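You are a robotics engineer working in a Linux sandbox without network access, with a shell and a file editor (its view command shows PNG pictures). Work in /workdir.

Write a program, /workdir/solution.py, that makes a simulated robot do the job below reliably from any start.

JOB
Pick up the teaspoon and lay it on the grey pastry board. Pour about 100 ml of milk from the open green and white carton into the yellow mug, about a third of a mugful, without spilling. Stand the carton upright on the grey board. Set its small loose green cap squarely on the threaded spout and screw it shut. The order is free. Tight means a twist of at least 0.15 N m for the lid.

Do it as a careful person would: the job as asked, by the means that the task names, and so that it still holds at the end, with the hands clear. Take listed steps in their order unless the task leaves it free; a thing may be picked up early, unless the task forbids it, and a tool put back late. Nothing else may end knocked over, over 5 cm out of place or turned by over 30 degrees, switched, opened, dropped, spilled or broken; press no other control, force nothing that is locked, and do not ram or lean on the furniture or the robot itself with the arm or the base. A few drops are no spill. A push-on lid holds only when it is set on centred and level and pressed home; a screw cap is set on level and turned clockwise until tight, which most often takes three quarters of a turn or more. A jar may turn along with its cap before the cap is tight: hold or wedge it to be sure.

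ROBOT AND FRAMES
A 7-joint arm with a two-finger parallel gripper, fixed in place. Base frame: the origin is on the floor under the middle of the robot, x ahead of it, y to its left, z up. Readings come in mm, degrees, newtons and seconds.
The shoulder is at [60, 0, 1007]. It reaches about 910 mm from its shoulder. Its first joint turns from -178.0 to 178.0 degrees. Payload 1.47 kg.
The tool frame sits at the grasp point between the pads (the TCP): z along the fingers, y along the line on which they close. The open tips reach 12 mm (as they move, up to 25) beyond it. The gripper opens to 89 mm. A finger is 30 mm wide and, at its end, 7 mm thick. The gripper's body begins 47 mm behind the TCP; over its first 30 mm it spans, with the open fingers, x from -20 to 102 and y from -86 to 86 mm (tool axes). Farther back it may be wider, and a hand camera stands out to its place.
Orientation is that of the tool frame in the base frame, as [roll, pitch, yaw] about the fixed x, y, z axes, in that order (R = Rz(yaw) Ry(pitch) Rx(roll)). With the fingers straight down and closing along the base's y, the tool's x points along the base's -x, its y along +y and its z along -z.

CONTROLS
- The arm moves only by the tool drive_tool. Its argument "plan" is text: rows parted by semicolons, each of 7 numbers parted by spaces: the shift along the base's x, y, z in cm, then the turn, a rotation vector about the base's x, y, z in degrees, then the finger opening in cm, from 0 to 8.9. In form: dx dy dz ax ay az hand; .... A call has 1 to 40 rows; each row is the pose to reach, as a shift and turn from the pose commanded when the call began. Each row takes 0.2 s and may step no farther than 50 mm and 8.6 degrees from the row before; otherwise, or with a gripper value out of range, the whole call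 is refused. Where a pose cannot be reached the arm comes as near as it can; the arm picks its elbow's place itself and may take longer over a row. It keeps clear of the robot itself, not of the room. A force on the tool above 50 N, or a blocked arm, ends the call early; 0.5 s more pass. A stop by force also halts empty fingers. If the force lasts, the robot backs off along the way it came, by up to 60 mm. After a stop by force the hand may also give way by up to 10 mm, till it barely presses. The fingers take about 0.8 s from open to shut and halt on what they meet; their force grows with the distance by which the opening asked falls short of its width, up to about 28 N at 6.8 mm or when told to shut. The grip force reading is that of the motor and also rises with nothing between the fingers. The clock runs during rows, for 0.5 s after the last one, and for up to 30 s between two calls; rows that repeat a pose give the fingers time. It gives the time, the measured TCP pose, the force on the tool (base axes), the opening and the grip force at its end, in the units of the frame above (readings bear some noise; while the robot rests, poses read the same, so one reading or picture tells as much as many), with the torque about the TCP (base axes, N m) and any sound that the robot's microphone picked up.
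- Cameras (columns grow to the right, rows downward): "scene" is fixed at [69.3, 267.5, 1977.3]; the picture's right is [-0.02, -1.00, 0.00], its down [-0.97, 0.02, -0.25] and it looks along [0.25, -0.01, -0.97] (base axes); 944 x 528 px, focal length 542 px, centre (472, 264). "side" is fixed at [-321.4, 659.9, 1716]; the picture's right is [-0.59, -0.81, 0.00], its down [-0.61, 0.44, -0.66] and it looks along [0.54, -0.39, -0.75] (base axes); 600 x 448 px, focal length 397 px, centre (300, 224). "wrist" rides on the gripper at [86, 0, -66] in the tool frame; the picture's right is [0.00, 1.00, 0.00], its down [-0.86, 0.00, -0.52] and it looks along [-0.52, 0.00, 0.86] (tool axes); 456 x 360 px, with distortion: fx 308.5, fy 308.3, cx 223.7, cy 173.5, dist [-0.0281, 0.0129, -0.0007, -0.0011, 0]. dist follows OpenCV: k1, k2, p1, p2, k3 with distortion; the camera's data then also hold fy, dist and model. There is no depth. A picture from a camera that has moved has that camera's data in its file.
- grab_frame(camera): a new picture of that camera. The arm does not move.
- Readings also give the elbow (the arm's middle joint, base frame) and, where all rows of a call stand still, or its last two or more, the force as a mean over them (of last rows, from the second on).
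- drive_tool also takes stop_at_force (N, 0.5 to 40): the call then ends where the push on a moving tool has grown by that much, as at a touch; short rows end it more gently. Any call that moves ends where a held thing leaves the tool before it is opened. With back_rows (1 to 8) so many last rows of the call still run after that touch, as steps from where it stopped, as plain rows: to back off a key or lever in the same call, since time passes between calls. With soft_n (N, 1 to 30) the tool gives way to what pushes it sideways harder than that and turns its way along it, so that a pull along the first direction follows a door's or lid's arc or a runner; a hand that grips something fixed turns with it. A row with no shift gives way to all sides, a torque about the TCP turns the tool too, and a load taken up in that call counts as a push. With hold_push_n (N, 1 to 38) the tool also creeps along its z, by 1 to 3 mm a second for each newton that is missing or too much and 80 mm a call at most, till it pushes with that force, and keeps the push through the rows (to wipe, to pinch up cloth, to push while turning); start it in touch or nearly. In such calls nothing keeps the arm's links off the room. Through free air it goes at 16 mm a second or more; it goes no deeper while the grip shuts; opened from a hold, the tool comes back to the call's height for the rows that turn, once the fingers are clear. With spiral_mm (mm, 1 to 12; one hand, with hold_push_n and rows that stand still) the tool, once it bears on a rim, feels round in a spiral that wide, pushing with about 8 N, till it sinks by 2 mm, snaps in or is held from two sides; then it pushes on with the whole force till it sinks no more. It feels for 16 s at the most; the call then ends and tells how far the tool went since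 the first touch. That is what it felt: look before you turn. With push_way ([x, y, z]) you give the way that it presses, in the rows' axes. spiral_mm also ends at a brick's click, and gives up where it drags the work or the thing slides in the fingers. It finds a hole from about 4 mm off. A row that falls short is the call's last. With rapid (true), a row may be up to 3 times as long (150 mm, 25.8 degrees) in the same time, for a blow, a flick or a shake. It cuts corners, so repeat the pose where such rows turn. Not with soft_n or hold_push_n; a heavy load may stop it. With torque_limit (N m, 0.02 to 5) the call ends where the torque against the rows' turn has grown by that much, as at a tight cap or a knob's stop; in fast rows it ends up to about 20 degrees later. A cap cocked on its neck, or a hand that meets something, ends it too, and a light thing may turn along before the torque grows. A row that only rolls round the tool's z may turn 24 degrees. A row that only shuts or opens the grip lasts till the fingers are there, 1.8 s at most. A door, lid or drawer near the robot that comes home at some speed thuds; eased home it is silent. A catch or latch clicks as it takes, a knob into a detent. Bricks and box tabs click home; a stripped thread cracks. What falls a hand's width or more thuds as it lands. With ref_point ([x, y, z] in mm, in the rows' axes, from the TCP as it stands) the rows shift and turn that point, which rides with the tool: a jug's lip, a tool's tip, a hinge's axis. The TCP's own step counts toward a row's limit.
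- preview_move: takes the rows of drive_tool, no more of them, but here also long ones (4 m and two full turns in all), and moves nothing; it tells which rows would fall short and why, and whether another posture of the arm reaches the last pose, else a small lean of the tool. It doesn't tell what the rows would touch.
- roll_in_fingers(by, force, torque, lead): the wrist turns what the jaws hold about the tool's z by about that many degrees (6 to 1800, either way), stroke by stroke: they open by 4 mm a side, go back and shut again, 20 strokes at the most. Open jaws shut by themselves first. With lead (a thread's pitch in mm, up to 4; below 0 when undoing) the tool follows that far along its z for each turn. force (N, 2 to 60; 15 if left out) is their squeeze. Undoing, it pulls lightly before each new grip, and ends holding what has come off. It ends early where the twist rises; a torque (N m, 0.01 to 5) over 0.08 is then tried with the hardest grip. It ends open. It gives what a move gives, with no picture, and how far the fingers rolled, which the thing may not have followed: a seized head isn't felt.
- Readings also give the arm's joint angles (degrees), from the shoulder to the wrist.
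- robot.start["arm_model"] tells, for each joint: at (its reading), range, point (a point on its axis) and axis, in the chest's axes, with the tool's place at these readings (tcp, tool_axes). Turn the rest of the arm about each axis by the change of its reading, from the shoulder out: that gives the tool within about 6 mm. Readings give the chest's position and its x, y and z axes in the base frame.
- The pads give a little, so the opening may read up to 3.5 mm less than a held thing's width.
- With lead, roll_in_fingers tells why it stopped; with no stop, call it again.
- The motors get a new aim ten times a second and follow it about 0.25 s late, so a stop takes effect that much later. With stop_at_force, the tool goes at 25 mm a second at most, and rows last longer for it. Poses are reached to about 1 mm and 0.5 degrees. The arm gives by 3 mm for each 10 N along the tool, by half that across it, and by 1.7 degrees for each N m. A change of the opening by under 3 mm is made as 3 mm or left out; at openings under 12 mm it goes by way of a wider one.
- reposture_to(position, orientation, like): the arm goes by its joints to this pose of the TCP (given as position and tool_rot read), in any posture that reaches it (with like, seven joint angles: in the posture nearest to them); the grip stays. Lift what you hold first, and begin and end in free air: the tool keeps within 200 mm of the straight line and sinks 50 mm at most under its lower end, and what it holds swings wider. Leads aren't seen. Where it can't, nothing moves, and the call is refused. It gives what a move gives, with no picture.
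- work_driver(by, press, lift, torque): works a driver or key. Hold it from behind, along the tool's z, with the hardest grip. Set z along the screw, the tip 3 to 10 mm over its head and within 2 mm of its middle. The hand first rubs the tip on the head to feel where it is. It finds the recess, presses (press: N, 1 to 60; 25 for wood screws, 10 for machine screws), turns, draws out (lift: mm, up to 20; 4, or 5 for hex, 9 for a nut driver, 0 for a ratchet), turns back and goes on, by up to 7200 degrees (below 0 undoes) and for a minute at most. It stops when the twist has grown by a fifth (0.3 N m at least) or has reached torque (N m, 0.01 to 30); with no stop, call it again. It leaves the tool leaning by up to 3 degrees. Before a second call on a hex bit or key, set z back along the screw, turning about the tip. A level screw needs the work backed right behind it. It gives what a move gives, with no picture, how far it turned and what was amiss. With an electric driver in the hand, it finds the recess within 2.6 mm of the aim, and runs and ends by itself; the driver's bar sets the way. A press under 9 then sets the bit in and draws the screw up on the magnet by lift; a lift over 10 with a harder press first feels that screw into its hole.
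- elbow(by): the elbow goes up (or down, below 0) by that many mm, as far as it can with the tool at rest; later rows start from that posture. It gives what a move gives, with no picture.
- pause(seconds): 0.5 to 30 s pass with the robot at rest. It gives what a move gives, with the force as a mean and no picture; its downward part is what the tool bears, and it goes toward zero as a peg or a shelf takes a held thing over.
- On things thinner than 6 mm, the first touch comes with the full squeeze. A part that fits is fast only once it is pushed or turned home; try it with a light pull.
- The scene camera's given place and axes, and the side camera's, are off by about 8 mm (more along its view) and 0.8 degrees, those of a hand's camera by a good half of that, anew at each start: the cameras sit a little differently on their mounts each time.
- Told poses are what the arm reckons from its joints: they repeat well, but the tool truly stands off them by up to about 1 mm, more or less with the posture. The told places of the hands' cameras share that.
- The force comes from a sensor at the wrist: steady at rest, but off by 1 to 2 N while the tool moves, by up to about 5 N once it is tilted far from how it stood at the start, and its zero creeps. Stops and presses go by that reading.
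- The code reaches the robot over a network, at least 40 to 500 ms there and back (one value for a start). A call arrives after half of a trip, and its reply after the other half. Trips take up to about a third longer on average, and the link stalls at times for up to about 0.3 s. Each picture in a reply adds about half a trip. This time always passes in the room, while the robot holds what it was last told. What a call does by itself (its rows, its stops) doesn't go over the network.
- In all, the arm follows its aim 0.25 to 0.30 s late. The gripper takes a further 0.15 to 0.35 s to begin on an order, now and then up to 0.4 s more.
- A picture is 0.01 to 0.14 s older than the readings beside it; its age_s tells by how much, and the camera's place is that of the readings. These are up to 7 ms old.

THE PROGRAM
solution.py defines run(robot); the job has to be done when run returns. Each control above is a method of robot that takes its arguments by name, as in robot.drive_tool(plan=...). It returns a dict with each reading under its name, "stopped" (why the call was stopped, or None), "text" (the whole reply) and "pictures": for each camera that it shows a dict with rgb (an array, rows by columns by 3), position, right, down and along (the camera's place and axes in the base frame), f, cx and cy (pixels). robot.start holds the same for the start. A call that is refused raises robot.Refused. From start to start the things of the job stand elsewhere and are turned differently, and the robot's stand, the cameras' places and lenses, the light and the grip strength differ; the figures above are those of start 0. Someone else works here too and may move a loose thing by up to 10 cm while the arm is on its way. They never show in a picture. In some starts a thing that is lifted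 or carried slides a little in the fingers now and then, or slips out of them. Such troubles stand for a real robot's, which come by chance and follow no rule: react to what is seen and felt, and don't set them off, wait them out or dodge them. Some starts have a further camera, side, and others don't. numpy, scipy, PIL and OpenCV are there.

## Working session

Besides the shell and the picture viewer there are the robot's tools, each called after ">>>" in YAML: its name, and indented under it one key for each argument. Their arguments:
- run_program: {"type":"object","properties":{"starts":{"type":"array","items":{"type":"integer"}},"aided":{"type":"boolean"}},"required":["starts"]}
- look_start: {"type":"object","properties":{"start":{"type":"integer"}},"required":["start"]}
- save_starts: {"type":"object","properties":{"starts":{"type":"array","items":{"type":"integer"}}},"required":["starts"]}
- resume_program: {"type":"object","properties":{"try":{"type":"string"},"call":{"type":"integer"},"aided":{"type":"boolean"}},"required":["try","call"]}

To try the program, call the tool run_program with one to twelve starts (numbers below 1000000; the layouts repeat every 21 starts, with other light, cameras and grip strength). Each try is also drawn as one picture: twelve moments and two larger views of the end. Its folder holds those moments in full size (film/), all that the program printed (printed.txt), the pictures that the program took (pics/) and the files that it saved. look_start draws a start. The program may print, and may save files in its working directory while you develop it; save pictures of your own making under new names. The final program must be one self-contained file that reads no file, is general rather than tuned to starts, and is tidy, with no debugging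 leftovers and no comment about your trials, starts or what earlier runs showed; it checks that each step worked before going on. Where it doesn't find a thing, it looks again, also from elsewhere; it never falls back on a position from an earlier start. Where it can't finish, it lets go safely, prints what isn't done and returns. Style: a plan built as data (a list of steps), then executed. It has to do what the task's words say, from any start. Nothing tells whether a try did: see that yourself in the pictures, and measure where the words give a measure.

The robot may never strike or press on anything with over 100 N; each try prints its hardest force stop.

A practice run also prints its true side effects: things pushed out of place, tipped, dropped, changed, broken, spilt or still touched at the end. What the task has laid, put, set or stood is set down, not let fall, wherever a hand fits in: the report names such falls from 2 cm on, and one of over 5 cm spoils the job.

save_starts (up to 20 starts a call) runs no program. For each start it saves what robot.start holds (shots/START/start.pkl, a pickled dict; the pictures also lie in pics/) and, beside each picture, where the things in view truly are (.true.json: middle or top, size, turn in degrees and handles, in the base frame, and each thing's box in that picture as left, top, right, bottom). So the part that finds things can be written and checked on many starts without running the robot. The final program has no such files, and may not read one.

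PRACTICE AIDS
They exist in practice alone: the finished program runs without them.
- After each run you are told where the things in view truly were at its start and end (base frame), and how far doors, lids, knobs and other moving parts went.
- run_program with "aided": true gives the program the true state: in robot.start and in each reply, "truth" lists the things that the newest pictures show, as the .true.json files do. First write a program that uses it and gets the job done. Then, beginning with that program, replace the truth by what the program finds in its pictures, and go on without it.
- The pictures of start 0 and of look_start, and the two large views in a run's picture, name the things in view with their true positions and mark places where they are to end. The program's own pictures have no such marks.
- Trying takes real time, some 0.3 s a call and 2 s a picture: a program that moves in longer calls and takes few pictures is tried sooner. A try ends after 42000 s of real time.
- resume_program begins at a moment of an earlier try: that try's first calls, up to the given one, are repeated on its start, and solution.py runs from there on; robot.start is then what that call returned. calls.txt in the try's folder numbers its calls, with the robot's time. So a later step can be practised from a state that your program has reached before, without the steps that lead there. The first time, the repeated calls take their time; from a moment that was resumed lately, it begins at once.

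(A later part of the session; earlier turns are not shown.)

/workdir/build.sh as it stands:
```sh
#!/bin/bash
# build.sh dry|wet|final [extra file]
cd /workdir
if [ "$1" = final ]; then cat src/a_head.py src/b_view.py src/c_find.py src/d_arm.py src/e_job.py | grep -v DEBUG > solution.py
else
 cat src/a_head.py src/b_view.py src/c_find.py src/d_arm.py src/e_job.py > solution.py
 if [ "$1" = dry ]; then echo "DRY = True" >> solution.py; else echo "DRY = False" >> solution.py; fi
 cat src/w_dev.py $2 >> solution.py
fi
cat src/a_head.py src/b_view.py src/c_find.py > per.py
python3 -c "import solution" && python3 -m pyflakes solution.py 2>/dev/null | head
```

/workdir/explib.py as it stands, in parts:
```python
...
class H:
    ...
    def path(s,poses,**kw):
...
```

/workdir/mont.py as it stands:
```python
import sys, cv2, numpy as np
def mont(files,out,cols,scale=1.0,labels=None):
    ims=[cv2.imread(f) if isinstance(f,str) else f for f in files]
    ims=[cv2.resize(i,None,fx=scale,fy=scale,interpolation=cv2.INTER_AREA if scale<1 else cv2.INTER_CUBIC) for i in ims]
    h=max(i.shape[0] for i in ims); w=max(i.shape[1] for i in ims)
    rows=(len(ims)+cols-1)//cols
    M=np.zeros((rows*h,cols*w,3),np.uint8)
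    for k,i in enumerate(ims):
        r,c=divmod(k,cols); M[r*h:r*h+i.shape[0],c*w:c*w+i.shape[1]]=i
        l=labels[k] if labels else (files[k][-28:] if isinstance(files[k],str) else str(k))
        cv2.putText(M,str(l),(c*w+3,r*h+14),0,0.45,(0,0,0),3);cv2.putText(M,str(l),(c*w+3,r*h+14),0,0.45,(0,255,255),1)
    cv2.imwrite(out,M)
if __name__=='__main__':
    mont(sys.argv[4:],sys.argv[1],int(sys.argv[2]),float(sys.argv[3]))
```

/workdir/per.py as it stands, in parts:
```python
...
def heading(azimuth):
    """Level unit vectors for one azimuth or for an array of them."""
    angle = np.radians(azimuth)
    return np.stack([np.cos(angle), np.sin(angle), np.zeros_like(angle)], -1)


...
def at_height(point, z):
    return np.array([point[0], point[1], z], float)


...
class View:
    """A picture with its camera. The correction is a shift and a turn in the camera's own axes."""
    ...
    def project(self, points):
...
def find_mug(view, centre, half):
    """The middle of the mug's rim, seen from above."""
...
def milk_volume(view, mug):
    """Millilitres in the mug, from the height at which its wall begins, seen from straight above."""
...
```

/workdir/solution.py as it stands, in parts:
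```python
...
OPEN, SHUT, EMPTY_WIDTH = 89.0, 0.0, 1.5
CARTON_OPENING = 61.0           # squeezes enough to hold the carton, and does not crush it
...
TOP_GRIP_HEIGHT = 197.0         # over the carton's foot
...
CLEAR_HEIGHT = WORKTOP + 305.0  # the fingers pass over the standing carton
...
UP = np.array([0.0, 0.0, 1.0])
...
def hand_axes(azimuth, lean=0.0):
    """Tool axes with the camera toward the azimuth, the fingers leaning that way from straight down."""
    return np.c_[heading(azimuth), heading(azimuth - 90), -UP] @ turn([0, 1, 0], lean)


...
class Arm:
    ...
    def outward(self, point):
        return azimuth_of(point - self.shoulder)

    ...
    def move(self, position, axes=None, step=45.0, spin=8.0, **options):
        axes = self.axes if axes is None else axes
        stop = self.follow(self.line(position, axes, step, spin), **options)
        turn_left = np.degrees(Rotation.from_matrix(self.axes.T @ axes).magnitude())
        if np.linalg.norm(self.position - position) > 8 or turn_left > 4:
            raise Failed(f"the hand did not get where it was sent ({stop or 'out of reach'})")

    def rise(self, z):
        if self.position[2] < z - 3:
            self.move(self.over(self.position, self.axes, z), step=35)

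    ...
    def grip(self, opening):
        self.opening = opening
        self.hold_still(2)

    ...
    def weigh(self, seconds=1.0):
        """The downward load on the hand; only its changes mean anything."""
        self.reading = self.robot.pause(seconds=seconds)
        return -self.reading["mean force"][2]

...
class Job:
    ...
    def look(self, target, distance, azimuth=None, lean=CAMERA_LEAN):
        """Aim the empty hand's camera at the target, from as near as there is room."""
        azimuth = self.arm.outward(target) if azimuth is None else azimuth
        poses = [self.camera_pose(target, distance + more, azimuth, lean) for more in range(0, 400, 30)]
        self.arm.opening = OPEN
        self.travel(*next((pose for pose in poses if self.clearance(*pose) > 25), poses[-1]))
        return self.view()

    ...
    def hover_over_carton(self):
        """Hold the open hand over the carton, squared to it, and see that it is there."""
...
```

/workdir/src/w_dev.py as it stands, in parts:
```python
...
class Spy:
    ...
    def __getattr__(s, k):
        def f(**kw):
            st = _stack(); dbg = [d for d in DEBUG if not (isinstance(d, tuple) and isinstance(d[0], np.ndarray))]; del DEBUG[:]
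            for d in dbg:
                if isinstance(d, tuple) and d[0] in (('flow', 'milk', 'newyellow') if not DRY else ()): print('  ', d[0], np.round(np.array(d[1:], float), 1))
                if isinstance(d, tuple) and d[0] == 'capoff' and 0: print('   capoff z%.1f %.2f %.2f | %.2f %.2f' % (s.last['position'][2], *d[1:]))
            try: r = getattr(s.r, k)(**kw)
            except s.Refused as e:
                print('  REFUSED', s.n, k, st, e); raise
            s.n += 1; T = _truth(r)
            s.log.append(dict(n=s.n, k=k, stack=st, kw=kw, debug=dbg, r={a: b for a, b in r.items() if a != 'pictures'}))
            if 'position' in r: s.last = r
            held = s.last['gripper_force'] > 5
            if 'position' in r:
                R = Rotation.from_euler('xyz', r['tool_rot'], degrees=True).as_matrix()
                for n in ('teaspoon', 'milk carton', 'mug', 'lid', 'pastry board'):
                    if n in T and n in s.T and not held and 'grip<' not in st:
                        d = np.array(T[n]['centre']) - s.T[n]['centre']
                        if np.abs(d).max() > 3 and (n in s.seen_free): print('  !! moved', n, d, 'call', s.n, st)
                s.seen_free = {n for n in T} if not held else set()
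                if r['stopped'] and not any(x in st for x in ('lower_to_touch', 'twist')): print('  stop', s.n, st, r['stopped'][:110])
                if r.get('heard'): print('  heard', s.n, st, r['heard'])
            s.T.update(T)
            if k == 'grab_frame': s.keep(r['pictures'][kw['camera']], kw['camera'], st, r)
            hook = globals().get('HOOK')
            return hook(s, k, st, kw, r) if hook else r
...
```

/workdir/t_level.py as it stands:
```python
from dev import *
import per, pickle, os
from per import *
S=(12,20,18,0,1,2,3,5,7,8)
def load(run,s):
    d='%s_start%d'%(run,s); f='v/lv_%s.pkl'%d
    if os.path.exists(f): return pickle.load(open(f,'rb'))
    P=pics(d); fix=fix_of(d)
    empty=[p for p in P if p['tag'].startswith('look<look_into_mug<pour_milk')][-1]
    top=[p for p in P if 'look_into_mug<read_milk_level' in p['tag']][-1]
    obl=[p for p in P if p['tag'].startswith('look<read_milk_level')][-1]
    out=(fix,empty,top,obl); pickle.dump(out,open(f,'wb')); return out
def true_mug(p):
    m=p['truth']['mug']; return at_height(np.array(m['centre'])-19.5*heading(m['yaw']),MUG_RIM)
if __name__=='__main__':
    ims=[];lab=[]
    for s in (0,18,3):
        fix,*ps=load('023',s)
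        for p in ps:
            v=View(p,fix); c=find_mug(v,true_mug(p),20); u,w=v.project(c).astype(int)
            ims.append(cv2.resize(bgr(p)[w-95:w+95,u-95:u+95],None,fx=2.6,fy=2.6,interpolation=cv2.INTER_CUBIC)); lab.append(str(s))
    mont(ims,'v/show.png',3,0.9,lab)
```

>>> run_program:
  starts: [1000,1001,1002,1003,1004,1005,1006,1007,1008,1009]

```text
start 1000: the program ran to its end; ended at 423 s after 215 calls; force stops 0; side effects: none; picture: runs/034_start1000/film.png
truly, at the start (base frame, mm): teaspoon middle [597.0, 174.0, 935.0], turned -45.0 degrees; pastry board middle [240.0, 446.0, 848.0], turned -45.0 degrees; milk carton middle [434.0, 197.0, 961.0], turned 115.0 degrees; mug middle [611.0, 160.0, 887.0], turned -45.0 degrees; oil bottle middle [326.0, 685.0, 989.0], turned -53.0 degrees; bread box lid middle [509.0, 530.0, 983.0], turned to -0.0 degrees (shut 0.0, open 92.0)
truly, at the end (base frame, mm): teaspoon middle [192.0, 499.0, 859.0], turned -46.0 degrees; pastry board middle [240.0, 446.0, 848.0], turned -45.0 degrees; milk carton middle [331.0, 323.0, 968.0], turned 56.0 degrees; mug middle [611.0, 160.0, 887.0], turned -45.0 degrees; lid middle [331.0, 323.0, 1083.0], turned -91.0 degrees; bread box lid middle [509.0, 530.0, 983.0], turned to -0.0 degrees (shut 0.0, open 92.0)
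truly, parts that move: bread box lid turns from 0 (shut) to 92 (open) degrees: -0 at the start, -0 to -0 on the way, -0 at the end; wine cart drawer slides from 0 (shut) to 328 (open) mm: 0 at the start, 0 to 0 on the way, 0 at the end
milk in the mug: about 81 ml
pour the milk: there is too little milk in the mug
milk in the mug: about 79 ml
milk in the mug: about 103 ml
all done

start 1001: the program ran to its end; ended at 342 s after 151 calls; force stops 0; side effects: none; picture: runs/034_start1001/film.png
truly, at the start (base frame, mm): teaspoon middle [597.0, 244.0, 935.0], turned -45.0 degrees; pastry board middle [209.0, 501.0, 848.0], turned 135.0 degrees; milk carton middle [437.0, 266.0, 961.0], turned -125.0 degrees; mug middle [611.0, 231.0, 887.0], turned -45.0 degrees; lid middle [474.0, 163.0, 850.0], turned -45.0 degrees
truly, at the end (base frame, mm): teaspoon middle [163.0, 557.0, 859.0], turned -45.0 degrees; pastry board middle [209.0, 501.0, 848.0], turned 135.0 degrees; milk carton middle [301.0, 388.0, 968.0], turned -129.0 degrees; mug middle [611.0, 231.0, 887.0], turned -45.0 degrees; lid middle [301.0, 388.0, 1083.0], turned -88.0 degrees; bread box lid middle [509.0, 601.0, 983.0], turned to -0.0 degrees (shut 0.0, open 92.0)
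truly, parts that move: bread box lid turns from 0 (shut) to 92 (open) degrees: -0 at the start, -0 to -0 on the way, -0 at the end; wine cart drawer slides from 0 (shut) to 328 (open) mm: 0 at the start, 0 to 0 on the way, 0 at the end
milk in the mug: about 104 ml
all done

start 1002: the program ran to its end; ended at 334 s after 158 calls; force stops 0; side effects: none; picture: runs/034_start1002/film.png
truly, at the start (base frame, mm): teaspoon middle [633.0, 138.0, 935.0], turned -45.0 degrees; pastry board middle [276.0, 410.0, 848.0], turned -45.0 degrees; milk carton middle [443.0, 132.0, 961.0], turned -150.0 degrees; mug middle [646.0, 125.0, 887.0], turned -45.0 degrees; lid middle [509.0, 57.0, 850.0], turned -45.0 degrees
truly, at the end (base frame, mm): teaspoon middle [235.0, 469.0, 859.0], turned -49.0 degrees; pastry board middle [276.0, 410.0, 848.0], turned -45.0 degrees; milk carton middle [364.0, 291.0, 968.0], turned -119.0 degrees; mug middle [646.0, 125.0, 887.0], turned -45.0 degrees; lid middle [364.0, 291.0, 1083.0], turned -88.0 degrees; bread box lid middle [544.0, 495.0, 983.0], turned to -0.0 degrees (shut 0.0, open 92.0)
truly, parts that move: bread box lid turns from 0 (shut) to 92 (open) degrees: -0 at the start, -0 to -0 on the way, -0 at the end; wine cart drawer slides from 0 (shut) to 328 (open) mm: 0 at the start, 0 to 0 on the way, 0 at the end
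milk in the mug: about 117 ml
all done

start 1003: the program ran to its end; ended at 377 s after 192 calls; force stops 0; side effects: none; picture: runs/034_start1003/film.png
truly, at the start (base frame, mm): teaspoon middle [597.0, 174.0, 935.0], turned -45.0 degrees; pastry board middle [240.0, 446.0, 848.0], turned -45.0 degrees; milk carton middle [457.0, 197.0, 961.0], turned -86.0 degrees; mug middle [611.0, 160.0, 887.0], turned -45.0 degrees
truly, at the end (base frame, mm): teaspoon middle [193.0, 498.0, 859.0], turned -46.0 degrees; pastry board middle [240.0, 446.0, 848.0], turned -45.0 degrees; milk carton middle [335.0, 319.0, 968.0], turned -118.0 degrees; mug middle [611.0, 160.0, 887.0], turned -45.0 degrees; lid middle [335.0, 319.0, 1083.0], turned -86.0 degrees; bread box lid middle [509.0, 530.0, 983.0], turned to -0.0 degrees (shut 0.0, open 92.0)
truly, parts that move: bread box lid turns from 0 (shut) to 92 (open) degrees: -0 at the start, -0 to -0 on the way, -0 at the end; wine cart drawer slides from 0 (shut) to 328 (open) mm: 0 at the start, 0 to 0 on the way, 0 at the end
pour the milk: the carton has slid too far in the fingers
milk in the mug: about 92 ml
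all done

start 1004: the program ran to its end; ended at 408 s after 210 calls; force stops 0; side effects: none; picture: runs/034_start1004/film.png
truly, at the start (base frame, mm): teaspoon middle [597.0, 174.0, 935.0], turned -45.0 degrees; pastry board middle [240.0, 446.0, 848.0], turned -45.0 degrees; milk carton middle [418.0, 185.0, 961.0], turned -68.0 degrees; mug middle [611.0, 160.0, 887.0], turned -45.0 degrees
truly, at the end (base frame, mm): teaspoon middle [195.0, 504.0, 859.0], turned -47.0 degrees; pastry board middle [240.0, 446.0, 848.0], turned -45.0 degrees; milk carton middle [329.0, 321.0, 968.0], turned -118.0 degrees; mug middle [611.0, 160.0, 887.0], turned -45.0 degrees; lid middle [329.0, 321.0, 1083.0], turned -87.0 degrees; bread box lid middle [509.0, 530.0, 983.0], turned to -0.0 degrees (shut 0.0, open 92.0)
truly, parts that move: bread box lid turns from 0 (shut) to 92 (open) degrees: -0 at the start, -0 to -0 on the way, -0 at the end; wine cart drawer slides from 0 (shut) to 328 (open) mm: 0 at the start, 0 to 0 on the way, 0 at the end
milk in the mug: about 81 ml
pour the milk: there is too little milk in the mug
milk in the mug: about 82 ml
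milk in the mug: about 109 ml
all done

start 1005: the program ran to its end; ended at 310 s after 157 calls; force stops 0; side effects: none; picture: runs/034_start1005/film.png
truly, at the start (base frame, mm): teaspoon middle [633.0, 138.0, 935.0], turned -45.0 degrees; pastry board middle [276.0, 410.0, 848.0], turned -45.0 degrees; milk carton middle [436.0, 127.0, 961.0], turned 58.0 degrees; mug middle [646.0, 125.0, 887.0], turned -45.0 degrees; bread box lid middle [544.0, 495.0, 983.0], turned to -0.0 degrees (shut 0.0, open 92.0)
truly, at the end (base frame, mm): teaspoon middle [224.0, 468.0, 859.0], turned -47.0 degrees; pastry board middle [276.0, 410.0, 848.0], turned -45.0 degrees; milk carton middle [364.0, 292.0, 968.0], turned 63.0 degrees; mug middle [646.0, 125.0, 887.0], turned -45.0 degrees; lid middle [364.0, 292.0, 1083.0], turned -91.0 degrees; bread box lid middle [544.0, 495.0, 983.0], turned to -0.0 degrees (shut 0.0, open 92.0)
truly, parts that move: bread box lid turns from 0 (shut) to 92 (open) degrees: -0 at the start, -0 to -0 on the way, -0 at the end; wine cart drawer slides from 0 (shut) to 328 (open) mm: 0 at the start, 0 to 0 on the way, 0 at the end
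milk in the mug: about 102 ml
all done

start 1006: the program ran to its end; ended at 329 s after 152 calls; force stops 0; side effects: none; picture: runs/034_start1006/film.png
truly, at the start (base frame, mm): teaspoon middle [668.0, 174.0, 935.0], turned -45.0 degrees; pastry board middle [311.0, 446.0, 848.0], turned -45.0 degrees; milk carton middle [770.0, 270.0, 961.0], turned 112.0 degrees; mug middle [681.0, 160.0, 887.0], turned -45.0 degrees
truly, at the end (base frame, mm): teaspoon middle [264.0, 498.0, 859.0], turned -47.0 degrees; pastry board middle [311.0, 446.0, 848.0], turned -45.0 degrees; milk carton middle [401.0, 320.0, 968.0], turned 63.0 degrees; mug middle [681.0, 160.0, 887.0], turned -45.0 degrees; lid middle [401.0, 320.0, 1083.0], turned -90.0 degrees; bread box lid middle [579.0, 530.0, 983.0], turned to -0.0 degrees (shut 0.0, open 92.0)
truly, parts that move: bread box lid turns from 0 (shut) to 92 (open) degrees: -0 at the start, -0 to -0 on the way, -0 at the end; wine cart drawer slides from 0 (shut) to 328 (open) mm: 0 at the start, 0 to 0 on the way, 0 at the end
milk in the mug: about 113 ml
all done

start 1007: the program ran to its end; ended at 407 s after 169 calls; force stops 0; side effects: none; picture: runs/034_start1007/film.png
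truly, at the start (base frame, mm): teaspoon middle [597.0, 174.0, 935.0], turned -45.0 degrees; pastry board middle [240.0, 446.0, 848.0], turned -45.0 degrees; milk carton middle [663.0, 251.0, 961.0], turned -76.0 degrees; mug middle [611.0, 160.0, 887.0], turned -45.0 degrees
truly, at the end (base frame, mm): teaspoon middle [194.0, 497.0, 859.0], turned -46.0 degrees; pastry board middle [240.0, 446.0, 848.0], turned -45.0 degrees; milk carton middle [331.0, 324.0, 968.0], turned -122.0 degrees; mug middle [611.0, 160.0, 887.0], turned -45.0 degrees; lid middle [331.0, 324.0, 1083.0], turned -93.0 degrees; bread box lid middle [509.0, 530.0, 983.0], turned to -0.0 degrees (shut 0.0, open 92.0)
truly, parts that move: bread box lid turns from 0 (shut) to 92 (open) degrees: -0 at the start, -0 to -0 on the way, -0 at the end; wine cart drawer slides from 0 (shut) to 328 (open) mm: 0 at the start, 0 to 0 on the way, 0 at the end
stand the carton on the board: the carton did not come up
milk in the mug: about 93 ml
all done

start 1008: the program ran to its end; ended at 338 s after 158 calls; force stops 0; side effects: none; picture: runs/034_start1008/film.png
truly, at the start (base frame, mm): teaspoon middle [562.0, 209.0, 935.0], turned -45.0 degrees; pastry board middle [205.0, 481.0, 848.0], turned -45.0 degrees; milk carton middle [475.0, 321.0, 961.0], turned 50.0 degrees; mug middle [575.0, 196.0, 887.0], turned -45.0 degrees; bread box lid middle [473.0, 566.0, 983.0], turned to -0.0 degrees (shut 0.0, open 92.0)
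truly, at the end (base frame, mm): teaspoon middle [157.0, 537.0, 859.0], turned -45.0 degrees; pastry board middle [205.0, 481.0, 848.0], turned -45.0 degrees; milk carton middle [301.0, 369.0, 968.0], turned 53.0 degrees; mug middle [575.0, 196.0, 887.0], turned -45.0 degrees; lid middle [301.0, 369.0, 1083.0], turned -90.0 degrees; bread box lid middle [473.0, 566.0, 983.0], turned to -0.0 degrees (shut 0.0, open 92.0)
truly, parts that move: bread box lid turns from 0 (shut) to 92 (open) degrees: -0 at the start, -0 to -0 on the way, -0 at the end; wine cart drawer slides from 0 (shut) to 328 (open) mm: 0 at the start, 0 to 0 on the way, 0 at the end
milk in the mug: about 93 ml
all done

start 1009: the program ran to its end; ended at 403 s after 201 calls; force stops 0; side effects: none; picture: runs/034_start1009/film.png
truly, at the start (base frame, mm): teaspoon middle [597.0, 174.0, 935.0], turned -45.0 degrees; pastry board middle [240.0, 446.0, 848.0], turned -45.0 degrees; milk carton middle [426.0, 197.0, 961.0], turned -62.0 degrees; mug middle [611.0, 160.0, 887.0], turned -45.0 degrees
truly, at the end (base frame, mm): teaspoon middle [192.0, 498.0, 859.0], turned -47.0 degrees; pastry board middle [240.0, 446.0, 848.0], turned -45.0 degrees; milk carton middle [325.0, 322.0, 968.0], turned -113.0 degrees; mug middle [611.0, 160.0, 887.0], turned -45.0 degrees; lid middle [325.0, 322.0, 1083.0], turned -84.0 degrees; bread box lid middle [509.0, 530.0, 983.0], turned to -0.0 degrees (shut 0.0, open 92.0)
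truly, parts that move: bread box lid turns from 0 (shut) to 92 (open) degrees: -0 at the start, -0 to -0 on the way, -0 at the end; wine cart drawer slides from 0 (shut) to 328 (open) mm: 0 at the start, 0 to 0 on the way, 0 at the end
milk in the mug: about 71 ml
pour the milk: there is too little milk in the mug
milk in the mug: about 70 ml
milk in the mug: about 116 ml
all done
```

```bash
cd /workdir && cmp solution.py final_v1.py && echo same; ls runs/034_start1002 runs/034_start1002/film; ls runs/034_start1002/pics | head -80 | tr '\n' ' '; cat t_l4.py | head -50
```

```text
same
runs/034_start1002:
calls.txt
film
film.png
pics
printed.txt
solution.py

runs/034_start1002/film:
00_0s.png
01_26s.png
02_47s.png
03_73s.png
04_95s.png
05_115s.png
06_135s.png
07_161s.png
08_186s.png
09_234s.png
10_279s.png
11_334s.png
000_scene.json 000_scene.png 000_side.json 000_side.png 000_wrist.json 000_wrist.png 004_wrist.json 004_wrist.png 006_wrist.json 006_wrist.png 009_wrist.json 009_wrist.png 012_wrist.json 012_wrist.png 015_wrist.json 015_wrist.png 018_wrist.json 018_wrist.png 035_wrist.json 035_wrist.png 039_wrist.json 039_wrist.png 042_wrist.json 042_wrist.png 059_wrist.json 059_wrist.png 062_scene.json 062_scene.png 063_side.json 063_side.png 067_wrist.json 067_wrist.png 069_wrist.json 069_wrist.png 073_wrist.json 073_wrist.png 078_scene.json 078_scene.png 079_side.json 079_side.png 085_wrist.json 085_wrist.png 088_wrist.json 088_wrist.png 091_scene.json 091_scene.png 092_side.json 092_side.png 093_wrist.json 093_wrist.png 095_wrist.json 095_wrist.png 099_wrist.json 099_wrist.png 100_scene.json 100_scene.png 106_wrist.json 106_wrist.png 122_wrist.json 122_wrist.png 133_wrist.json 133_wrist.png 137_wrist.json 137_wrist.png 140_wrist.json 140_wrist.png 144_wrist.json 144_wrist.png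 147_wrist.json 147_wrist.png 149_wrist.json 149_wrist.png 158_wrist.json 158_wrist.png 160_wrist.json 160_wrist.png 164_wrist.json 164_wrist.png 168_wrist.json 168_wrist.png from t_level import *
def level(v,c,az,r=34.5,ch=2,gap=3):
    step=.25; zs=np.arange(835,915,step)
    img=np.log(v.colour()[...,ch]+12)
    val,_=v.sample(img,at_height(c,0)+zs[:,None,None]*UP+r*heading(az))
    val=cv2.GaussianBlur(val,(0,0),2); g=int(gap/step)
    rise=np.clip(val[2*g:]-val[:-2*g],-.5,1.0).mean(1)
    return zs[g+rise.argmax()],rise.max()
if __name__=='__main__':
  for s in S:
    fix,e,t,o=load('023',s); row=[]
    for p,full in ((e,1),(t,1),(o,0)):
        v=View(p,fix); c=find_mug(v,true_mug(p),20); a0=azimuth_of(c-v.place)
        az=np.arange(0,360,2.) if full else a0+np.arange(-80,81,2.)
        row.append(' '.join('%.1f(%.2f)'%level(v,c,az,ch=ch,gap=3 if full else 2) for ch in (0,2)))
    print(s,' | '.join(row), '-> %.0f ml'%((level(v,c,az,gap=2)[0]-849.5)*3.74))
```

View /workdir/runs/034_start1002/film.png

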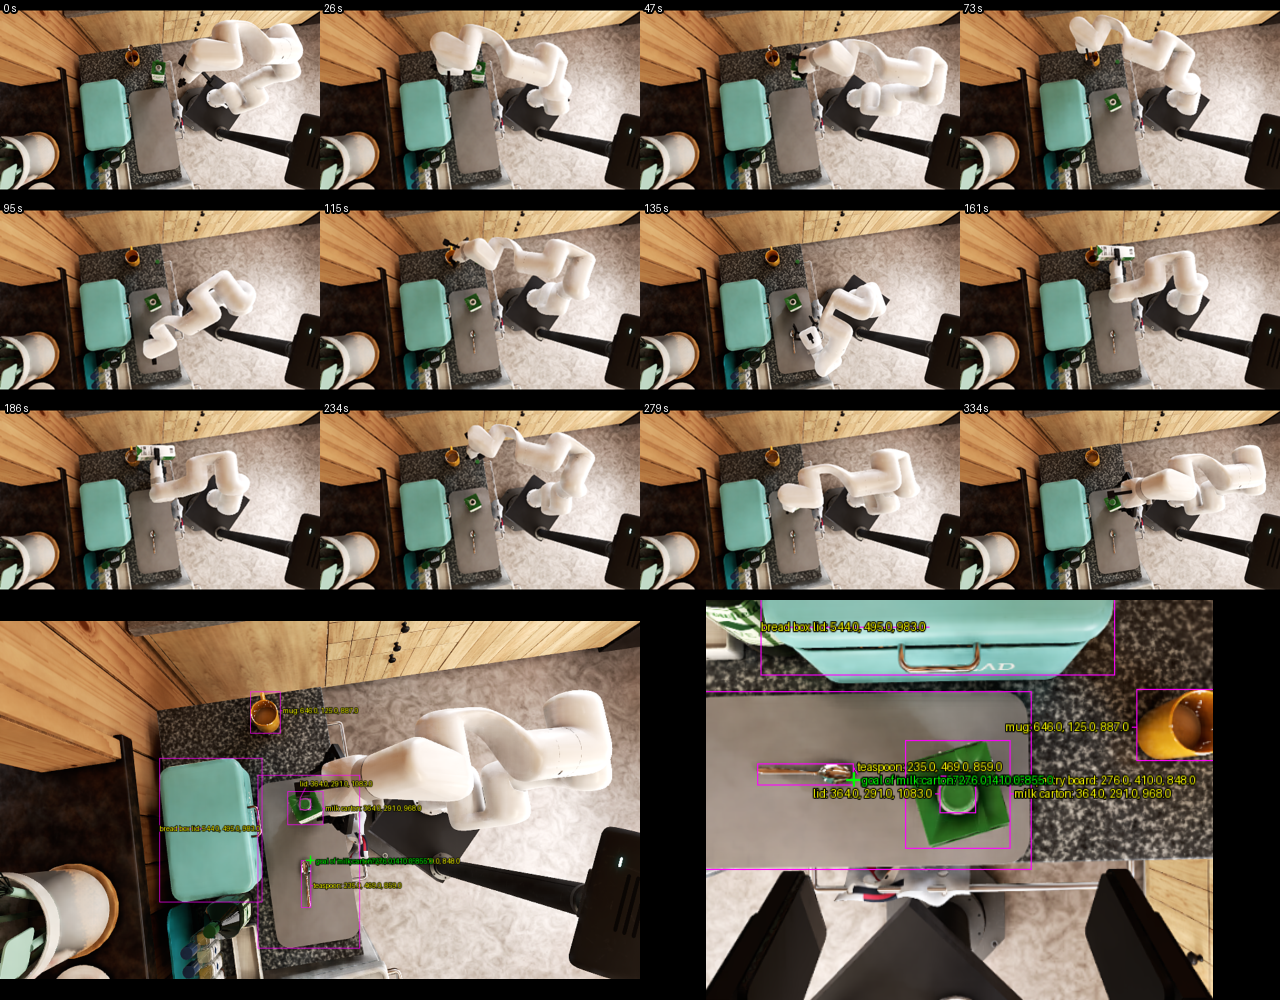

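```bash
cd /workdir && cat runs/034_start1002/pics/122_wrist.json; echo; cat > chk.py <<'E'
"""dev: end views and mug levels of unaided runs.  chk.py PREFIX"""
import sys,glob,json,os,cv2,numpy as np
from mont import mont
import per
def load(f):
    j=json.load(open(f[:-4]+'.json')); j['rgb']=cv2.imread(f)[...,::-1].copy(); return j
def mugviews(d):
    out=[]
    for f in sorted(glob.glob(d+'/pics/*_wrist.png')):
        p=load(f)
        if p['along'][2]<-0.995 and abs(p['position'][2]-1119)<12:
            v=per.View(p); c=per.find_mug(v,per.at_height(v.place,929),60)
            if c is not None: out.append((os.path.basename(f)[:3],p,v,c))
    return out
if __name__=='__main__':
    D=[d for d in sorted(glob.glob('runs/%s_start*'%sys.argv[1])) if os.path.isdir(d)]
    ends=[];mugs=[];lab=[]
    for d in D:
        im=cv2.imread(d+'/film.png'); ends.append(cv2.resize(im[600:1000,700:1220],(456,350)))
        M=mugviews(d); vols=[per.milk_volume(v,c) for _,_,v,c in M]
        print(d[5:],[(n,None if x is None else round(x)) for (n,*_),x in zip(M,vols)])
        n,p,v,c=M[-1]; im=cv2.resize(p['rgb'][...,::-1],None,fx=3,fy=3,interpolation=cv2.INTER_CUBIC)
        for ml,col in ((100,(255,0,0)),):
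            for u in v.project(per.at_height(c,per.MUG_FLOOR+ml/3.74)+per.MUG_BORE*per.heading(np.arange(0,360,20.))): cv2.circle(im,tuple(((u+.5)*3-.5).round().astype(int)),2,col,-1)
        u=(v.project(c)*3).astype(int); mugs.append(im[max(u[1]-215,0):u[1]+215,u[0]-215:u[0]+215]); lab.append('%s %.0f'%(d[14:],vols[-1] or -1))
    mont(ends,'v/ends.png',4,1.0,[d[14:] for d in D]); mont([cv2.resize(m,(430,430)) for m in mugs],'v/mugs.png',4,1.0,lab)
E
python3 chk.py 034
```

```text
{"position": [304.4, 321.4, 1094.1], "right": [-0.4539, -0.8911, -0.0022], "down": [-0.4875, 0.2505, -0.8364], "along": [0.7458, -0.3786, -0.5481], "f": 308.5, "cx": 223.7, "cy": 173.5, "fy": 308.3, "dist": [-0.0281, 0.0129, -0.0007, -0.0011, 0], "model": "radial", "age_s": 0.124}
034_start1000 [('040', 0), ('067', 0), ('069', 0), ('129', 50), ('134', 49), ('185', 71)]
034_start1001 [('039', 0), ('066', 0), ('068', 0), ('125', 102)]
034_start1002 [('039', 0), ('067', 1), ('069', 0), ('133', 115)]
034_start1003 [('039', 0), ('066', 0), ('068', 0), ('102', 0), ('104', 0), ('169', 88)]
034_start1004 [('037', None), ('064', None), ('066', None), ('123', 62), ('129', 63), ('179', 88)]
034_start1005 [('039', 0), ('068', 0), ('070', 0), ('132', 89)]
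034_start1006 [('041', None), ('069', None), ('071', None), ('126', 124)]
034_start1007 [('055', 0), ('084', 0), ('087', 0), ('147', 91)]
034_start1008 [('039', None), ('070', 0), ('072', None), ('134', 70)]
034_start1009 [('037', 0), ('064', 0), ('066', 0), ('121', 63), ('127', 62), ('178', 108)]
```

View /workdir/v/ends.png

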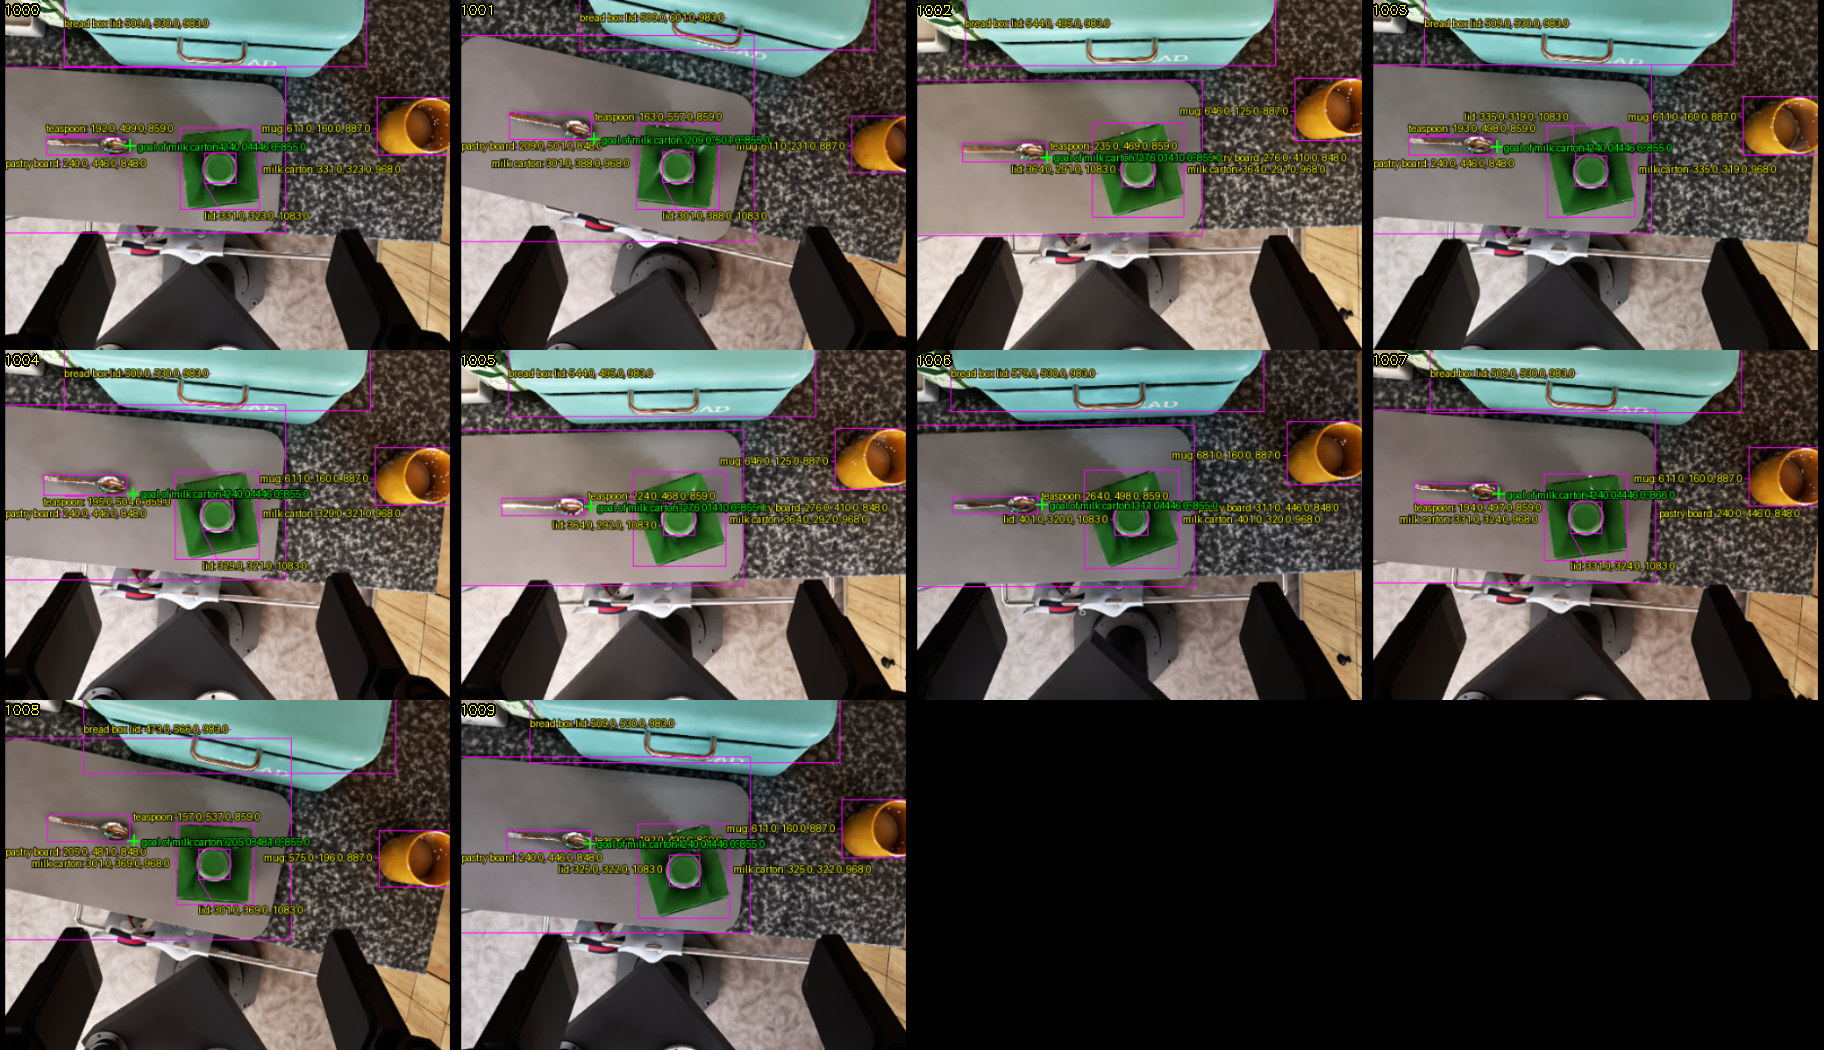

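View /workdir/v/mugs.png

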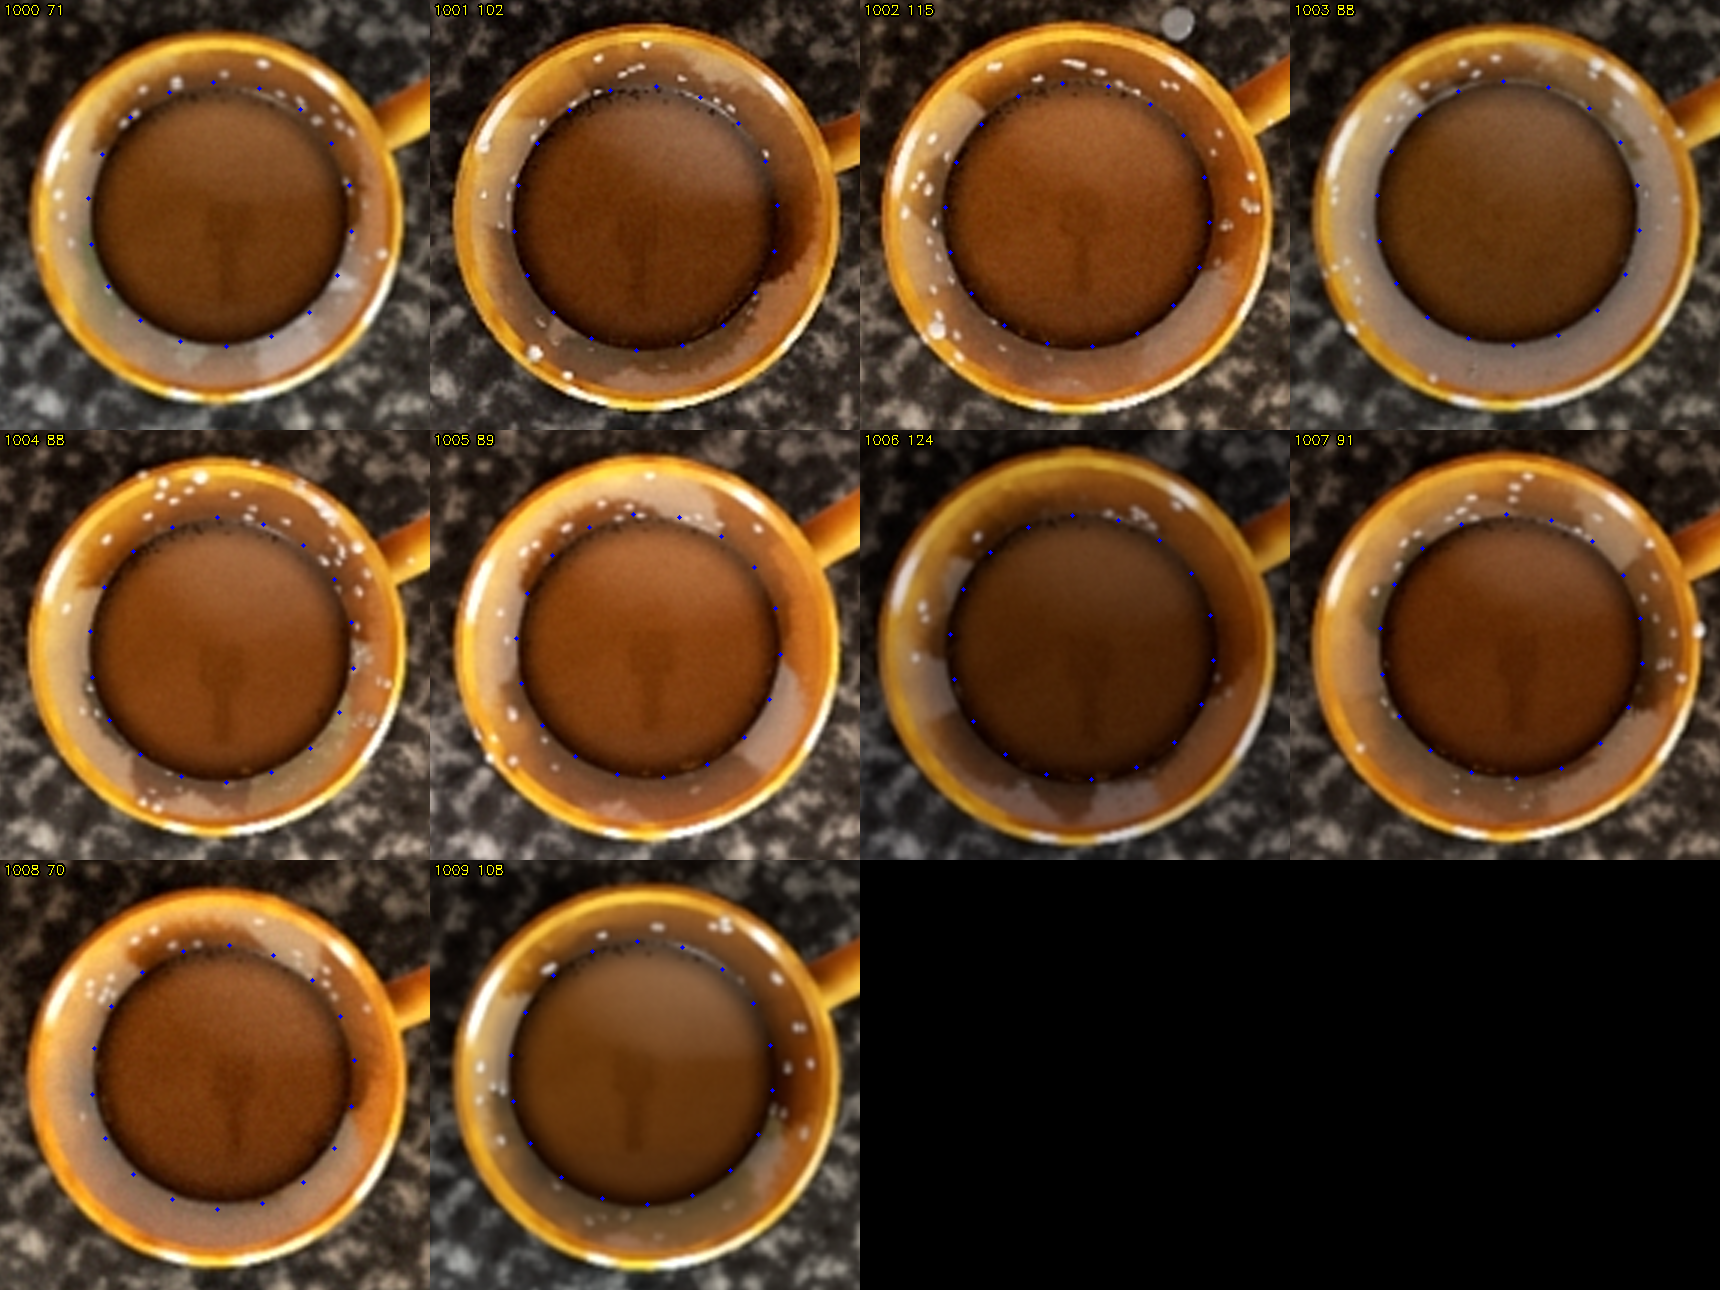

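```bash
cd /workdir && cat > x_weigh.py <<'E'

def weigh_carton(job, n=4):
    arm = job.arm; out = []
    for _ in range(n):
        try:
            foot, azimuth, lean = job.hover_over_carton()
            arm.move(at_height(foot, CLEAR_HEIGHT), hand_axes(azimuth, lean))
            arm.move(foot + TOP_GRIP_HEIGHT * UP, step=12, stop_at_force=6)
            e0 = arm.weigh()
            arm.grip(CARTON_OPENING)
            arm.move(arm.position + 7 * UP, step=3)
            arm.weigh(1.0); a = arm.weigh(1.5)
            arm.grip(OPEN)
            arm.weigh(1.0); b = arm.weigh(1.5)
            out.append((a - b, a - e0))
            arm.rise(CLEAR_HEIGHT)
        except Failed as e:
            print('weigh', e); arm.grip(OPEN); arm.rise(CLEAR_HEIGHT)
    print('WEIGH ml drop', np.round(99 * np.array(out)[:, 0]), 'lift', np.round(99 * np.array(out)[:, 1]))
E
cp x_weigh.py x_w1.py; cat >> x_w1.py <<'E'
PLAN = PLAN[:3] + [("weigh", lambda job: weigh_carton(job, 6), 1)]
E
./build.sh dry x_w1.py
```

```text
(no output)
```

>>> run_program:
  starts: [150,151,152]
  aided: true

```text
start 150: the program ran to its end; ended at 228 s after 104 calls; force stops 0; side effects: none; picture: runs/035_start150/film.png
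truly, at the start (base frame, mm): teaspoon middle [138.0, -562.0, 935.0], turned -135.0 degrees; pastry board middle [410.0, -205.0, 848.0], turned -135.0 degrees; milk carton middle [136.0, -419.0, 961.0], turned 149.0 degrees; mug middle [125.0, -575.0, 887.0], turned -135.0 degrees; bread box lid middle [495.0, -473.0, 983.0], turned to -0.0 degrees (shut 0.0, open 92.0); lid middle [57.0, -438.0, 850.0], turned -135.0 degrees
truly, at the end (base frame, mm): teaspoon middle [138.0, -562.0, 935.0], turned -135.0 degrees; pastry board middle [410.0, -205.0, 848.0], turned -135.0 degrees; milk carton middle [289.0, -292.0, 968.0], turned 156.0 degrees; mug middle [125.0, -575.0, 887.0], turned -135.0 degrees; bread box lid middle [495.0, -473.0, 983.0], turned to -0.0 degrees (shut 0.0, open 92.0); bread box middle [495.0, -474.0, 902.0], turned -135.0 degrees; lid middle [57.0, -438.0, 850.0], turned -135.0 degrees; slice of bread middle [452.0, -516.0, 856.0]; wine cart drawer middle [339.0, -369.0, 754.0], slid to 0.0 (shut 0.0, open 328.0); oil bottle middle [650.0, -290.0, 989.0], turned -143.0 degrees; slice of bread middle [551.0, -417.0, 856.0]
truly, parts that move: bread box lid turns from 0 (shut) to 92 (open) degrees: -0 at the start, -0 to -0 on the way, -0 at the end; wine cart drawer slides from 0 (shut) to 328 (open) mm: 0 at the start, 0 to 0 on the way, 0 at the end
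WEIGH ml drop [393. 418. 429. 422. 429. 408.] lift [405. 432. 430. 427. 421. 407.]
all done

start 151: the program ran to its end; ended at 211 s after 106 calls; force stops 0; side effects: none; picture: runs/035_start151/film.png
truly, at the start (base frame, mm): teaspoon middle [597.0, 174.0, 935.0], turned -45.0 degrees; pastry board middle [240.0, 446.0, 848.0], turned -45.0 degrees; milk carton middle [682.0, 284.0, 961.0], turned 149.0 degrees; mug middle [611.0, 160.0, 887.0], turned -45.0 degrees
truly, at the end (base frame, mm): teaspoon middle [597.0, 174.0, 935.0], turned -45.0 degrees; pastry board middle [240.0, 446.0, 848.0], turned -45.0 degrees; milk carton middle [332.0, 327.0, 968.0], turned 64.0 degrees; mug middle [611.0, 160.0, 887.0], turned -45.0 degrees; bread box lid middle [509.0, 530.0, 983.0], turned to -0.0 degrees (shut 0.0, open 92.0); bread box middle [509.0, 531.0, 902.0], turned -45.0 degrees; slice of bread middle [551.0, 487.0, 856.0]; lid middle [474.0, 92.0, 850.0], turned -45.0 degrees; wine cart drawer middle [404.0, 375.0, 754.0], slid to 0.0 (shut 0.0, open 328.0); oil bottle middle [326.0, 685.0, 989.0], turned -53.0 degrees; slice of bread middle [452.0, 586.0, 856.0]
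truly, parts that move: bread box lid turns from 0 (shut) to 92 (open) degrees: -0 at the start, -0 to -0 on the way, -0 at the end; wine cart drawer slides from 0 (shut) to 328 (open) mm: 0 at the start, 0 to 0 on the way, 0 at the end
WEIGH ml drop [399. 405. 418. 412. 400. 406.] lift [412. 423. 408. 419. 408. 413.]
all done

start 152: the program ran to its end; ended at 204 s after 109 calls; force stops 0; side effects: none; picture: runs/035_start152/film.png
truly, at the start (base frame, mm): teaspoon middle [495.0, -350.0, 935.0], turned -90.0 degrees; pastry board middle [435.0, 95.0, 848.0], turned -90.0 degrees; milk carton middle [611.0, -397.0, 961.0], turned -150.0 degrees; mug middle [495.0, -369.0, 887.0], turned -90.0 degrees; lid middle [350.0, -320.0, 850.0], turned -90.0 degrees
truly, at the end (base frame, mm): teaspoon middle [495.0, -350.0, 935.0], turned -90.0 degrees; pastry board middle [435.0, 95.0, 848.0], turned -90.0 degrees; milk carton middle [409.0, -54.0, 968.0], turned -162.0 degrees; mug middle [495.0, -369.0, 887.0], turned -90.0 degrees; bread box lid middle [685.0, -35.0, 983.0], turned to -0.0 degrees (shut 0.0, open 92.0); bread box middle [685.0, -35.0, 902.0], turned -90.0 degrees; lid middle [350.0, -320.0, 850.0], turned -90.0 degrees; slice of bread middle [684.0, -95.0, 856.0]; wine cart drawer middle [501.0, -71.0, 754.0], slid to 0.0 (shut 0.0, open 328.0); oil bottle middle [665.0, 204.0, 989.0], turned -98.0 degrees; slice of bread middle [684.0, 45.0, 856.0]
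truly, parts that move: bread box lid turns from 0 (shut) to 92 (open) degrees: -0 at the start, -0 to -0 on the way, -0 at the end; wine cart drawer slides from 0 (shut) to 328 (open) mm: 0 at the start, 0 to 0 on the way, 0 at the end
WEIGH ml drop [436. 402. 395. 412. 408. 419.] lift [437. 409. 414. 391. 416. 423.]
all done
```

```bash
cd /workdir && cp x_weigh.py x_w2.py && cat >> x_w2.py <<'E'
def more_views(job):
    for az in (0, 60, -60):
        job.look(job.mug, 190, job.arm.outward(job.mug) + az)
    job.look(job.mug, 200, job.arm.outward(job.mug), 5)
    job.look(job.mug, 200, job.arm.outward(job.mug), 55)
    print('CORR', np.round(job.correction, 2).tolist())
PLAN = PLAN[:4] + [("weigh", lambda job: weigh_carton(job, 9), 1)] + PLAN[4:5] + [("views", more_views, 1), ("weigh", lambda job: weigh_carton(job, 9), 1)]
E
sed -i "s/print('WEIGH ml drop'.*/print('WEIGH', np.round(99 * np.mean(out, 1)).astype(int).tolist())/" x_w2.py
./build.sh wet x_w2.py && sed -i "s/in (('flow', 'milk', 'newyellow') if not DRY else ())/in (('milk',) if not DRY else ())/" solution.py && grep -n "'milk',)" solution.py | cut -c1-120; python3 -c "import solution"
```

```text
1479:                if isinstance(d, tuple) and d[0] in (('milk',) if not DRY else ()): print('  ', d[0], np.round(np.a
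```

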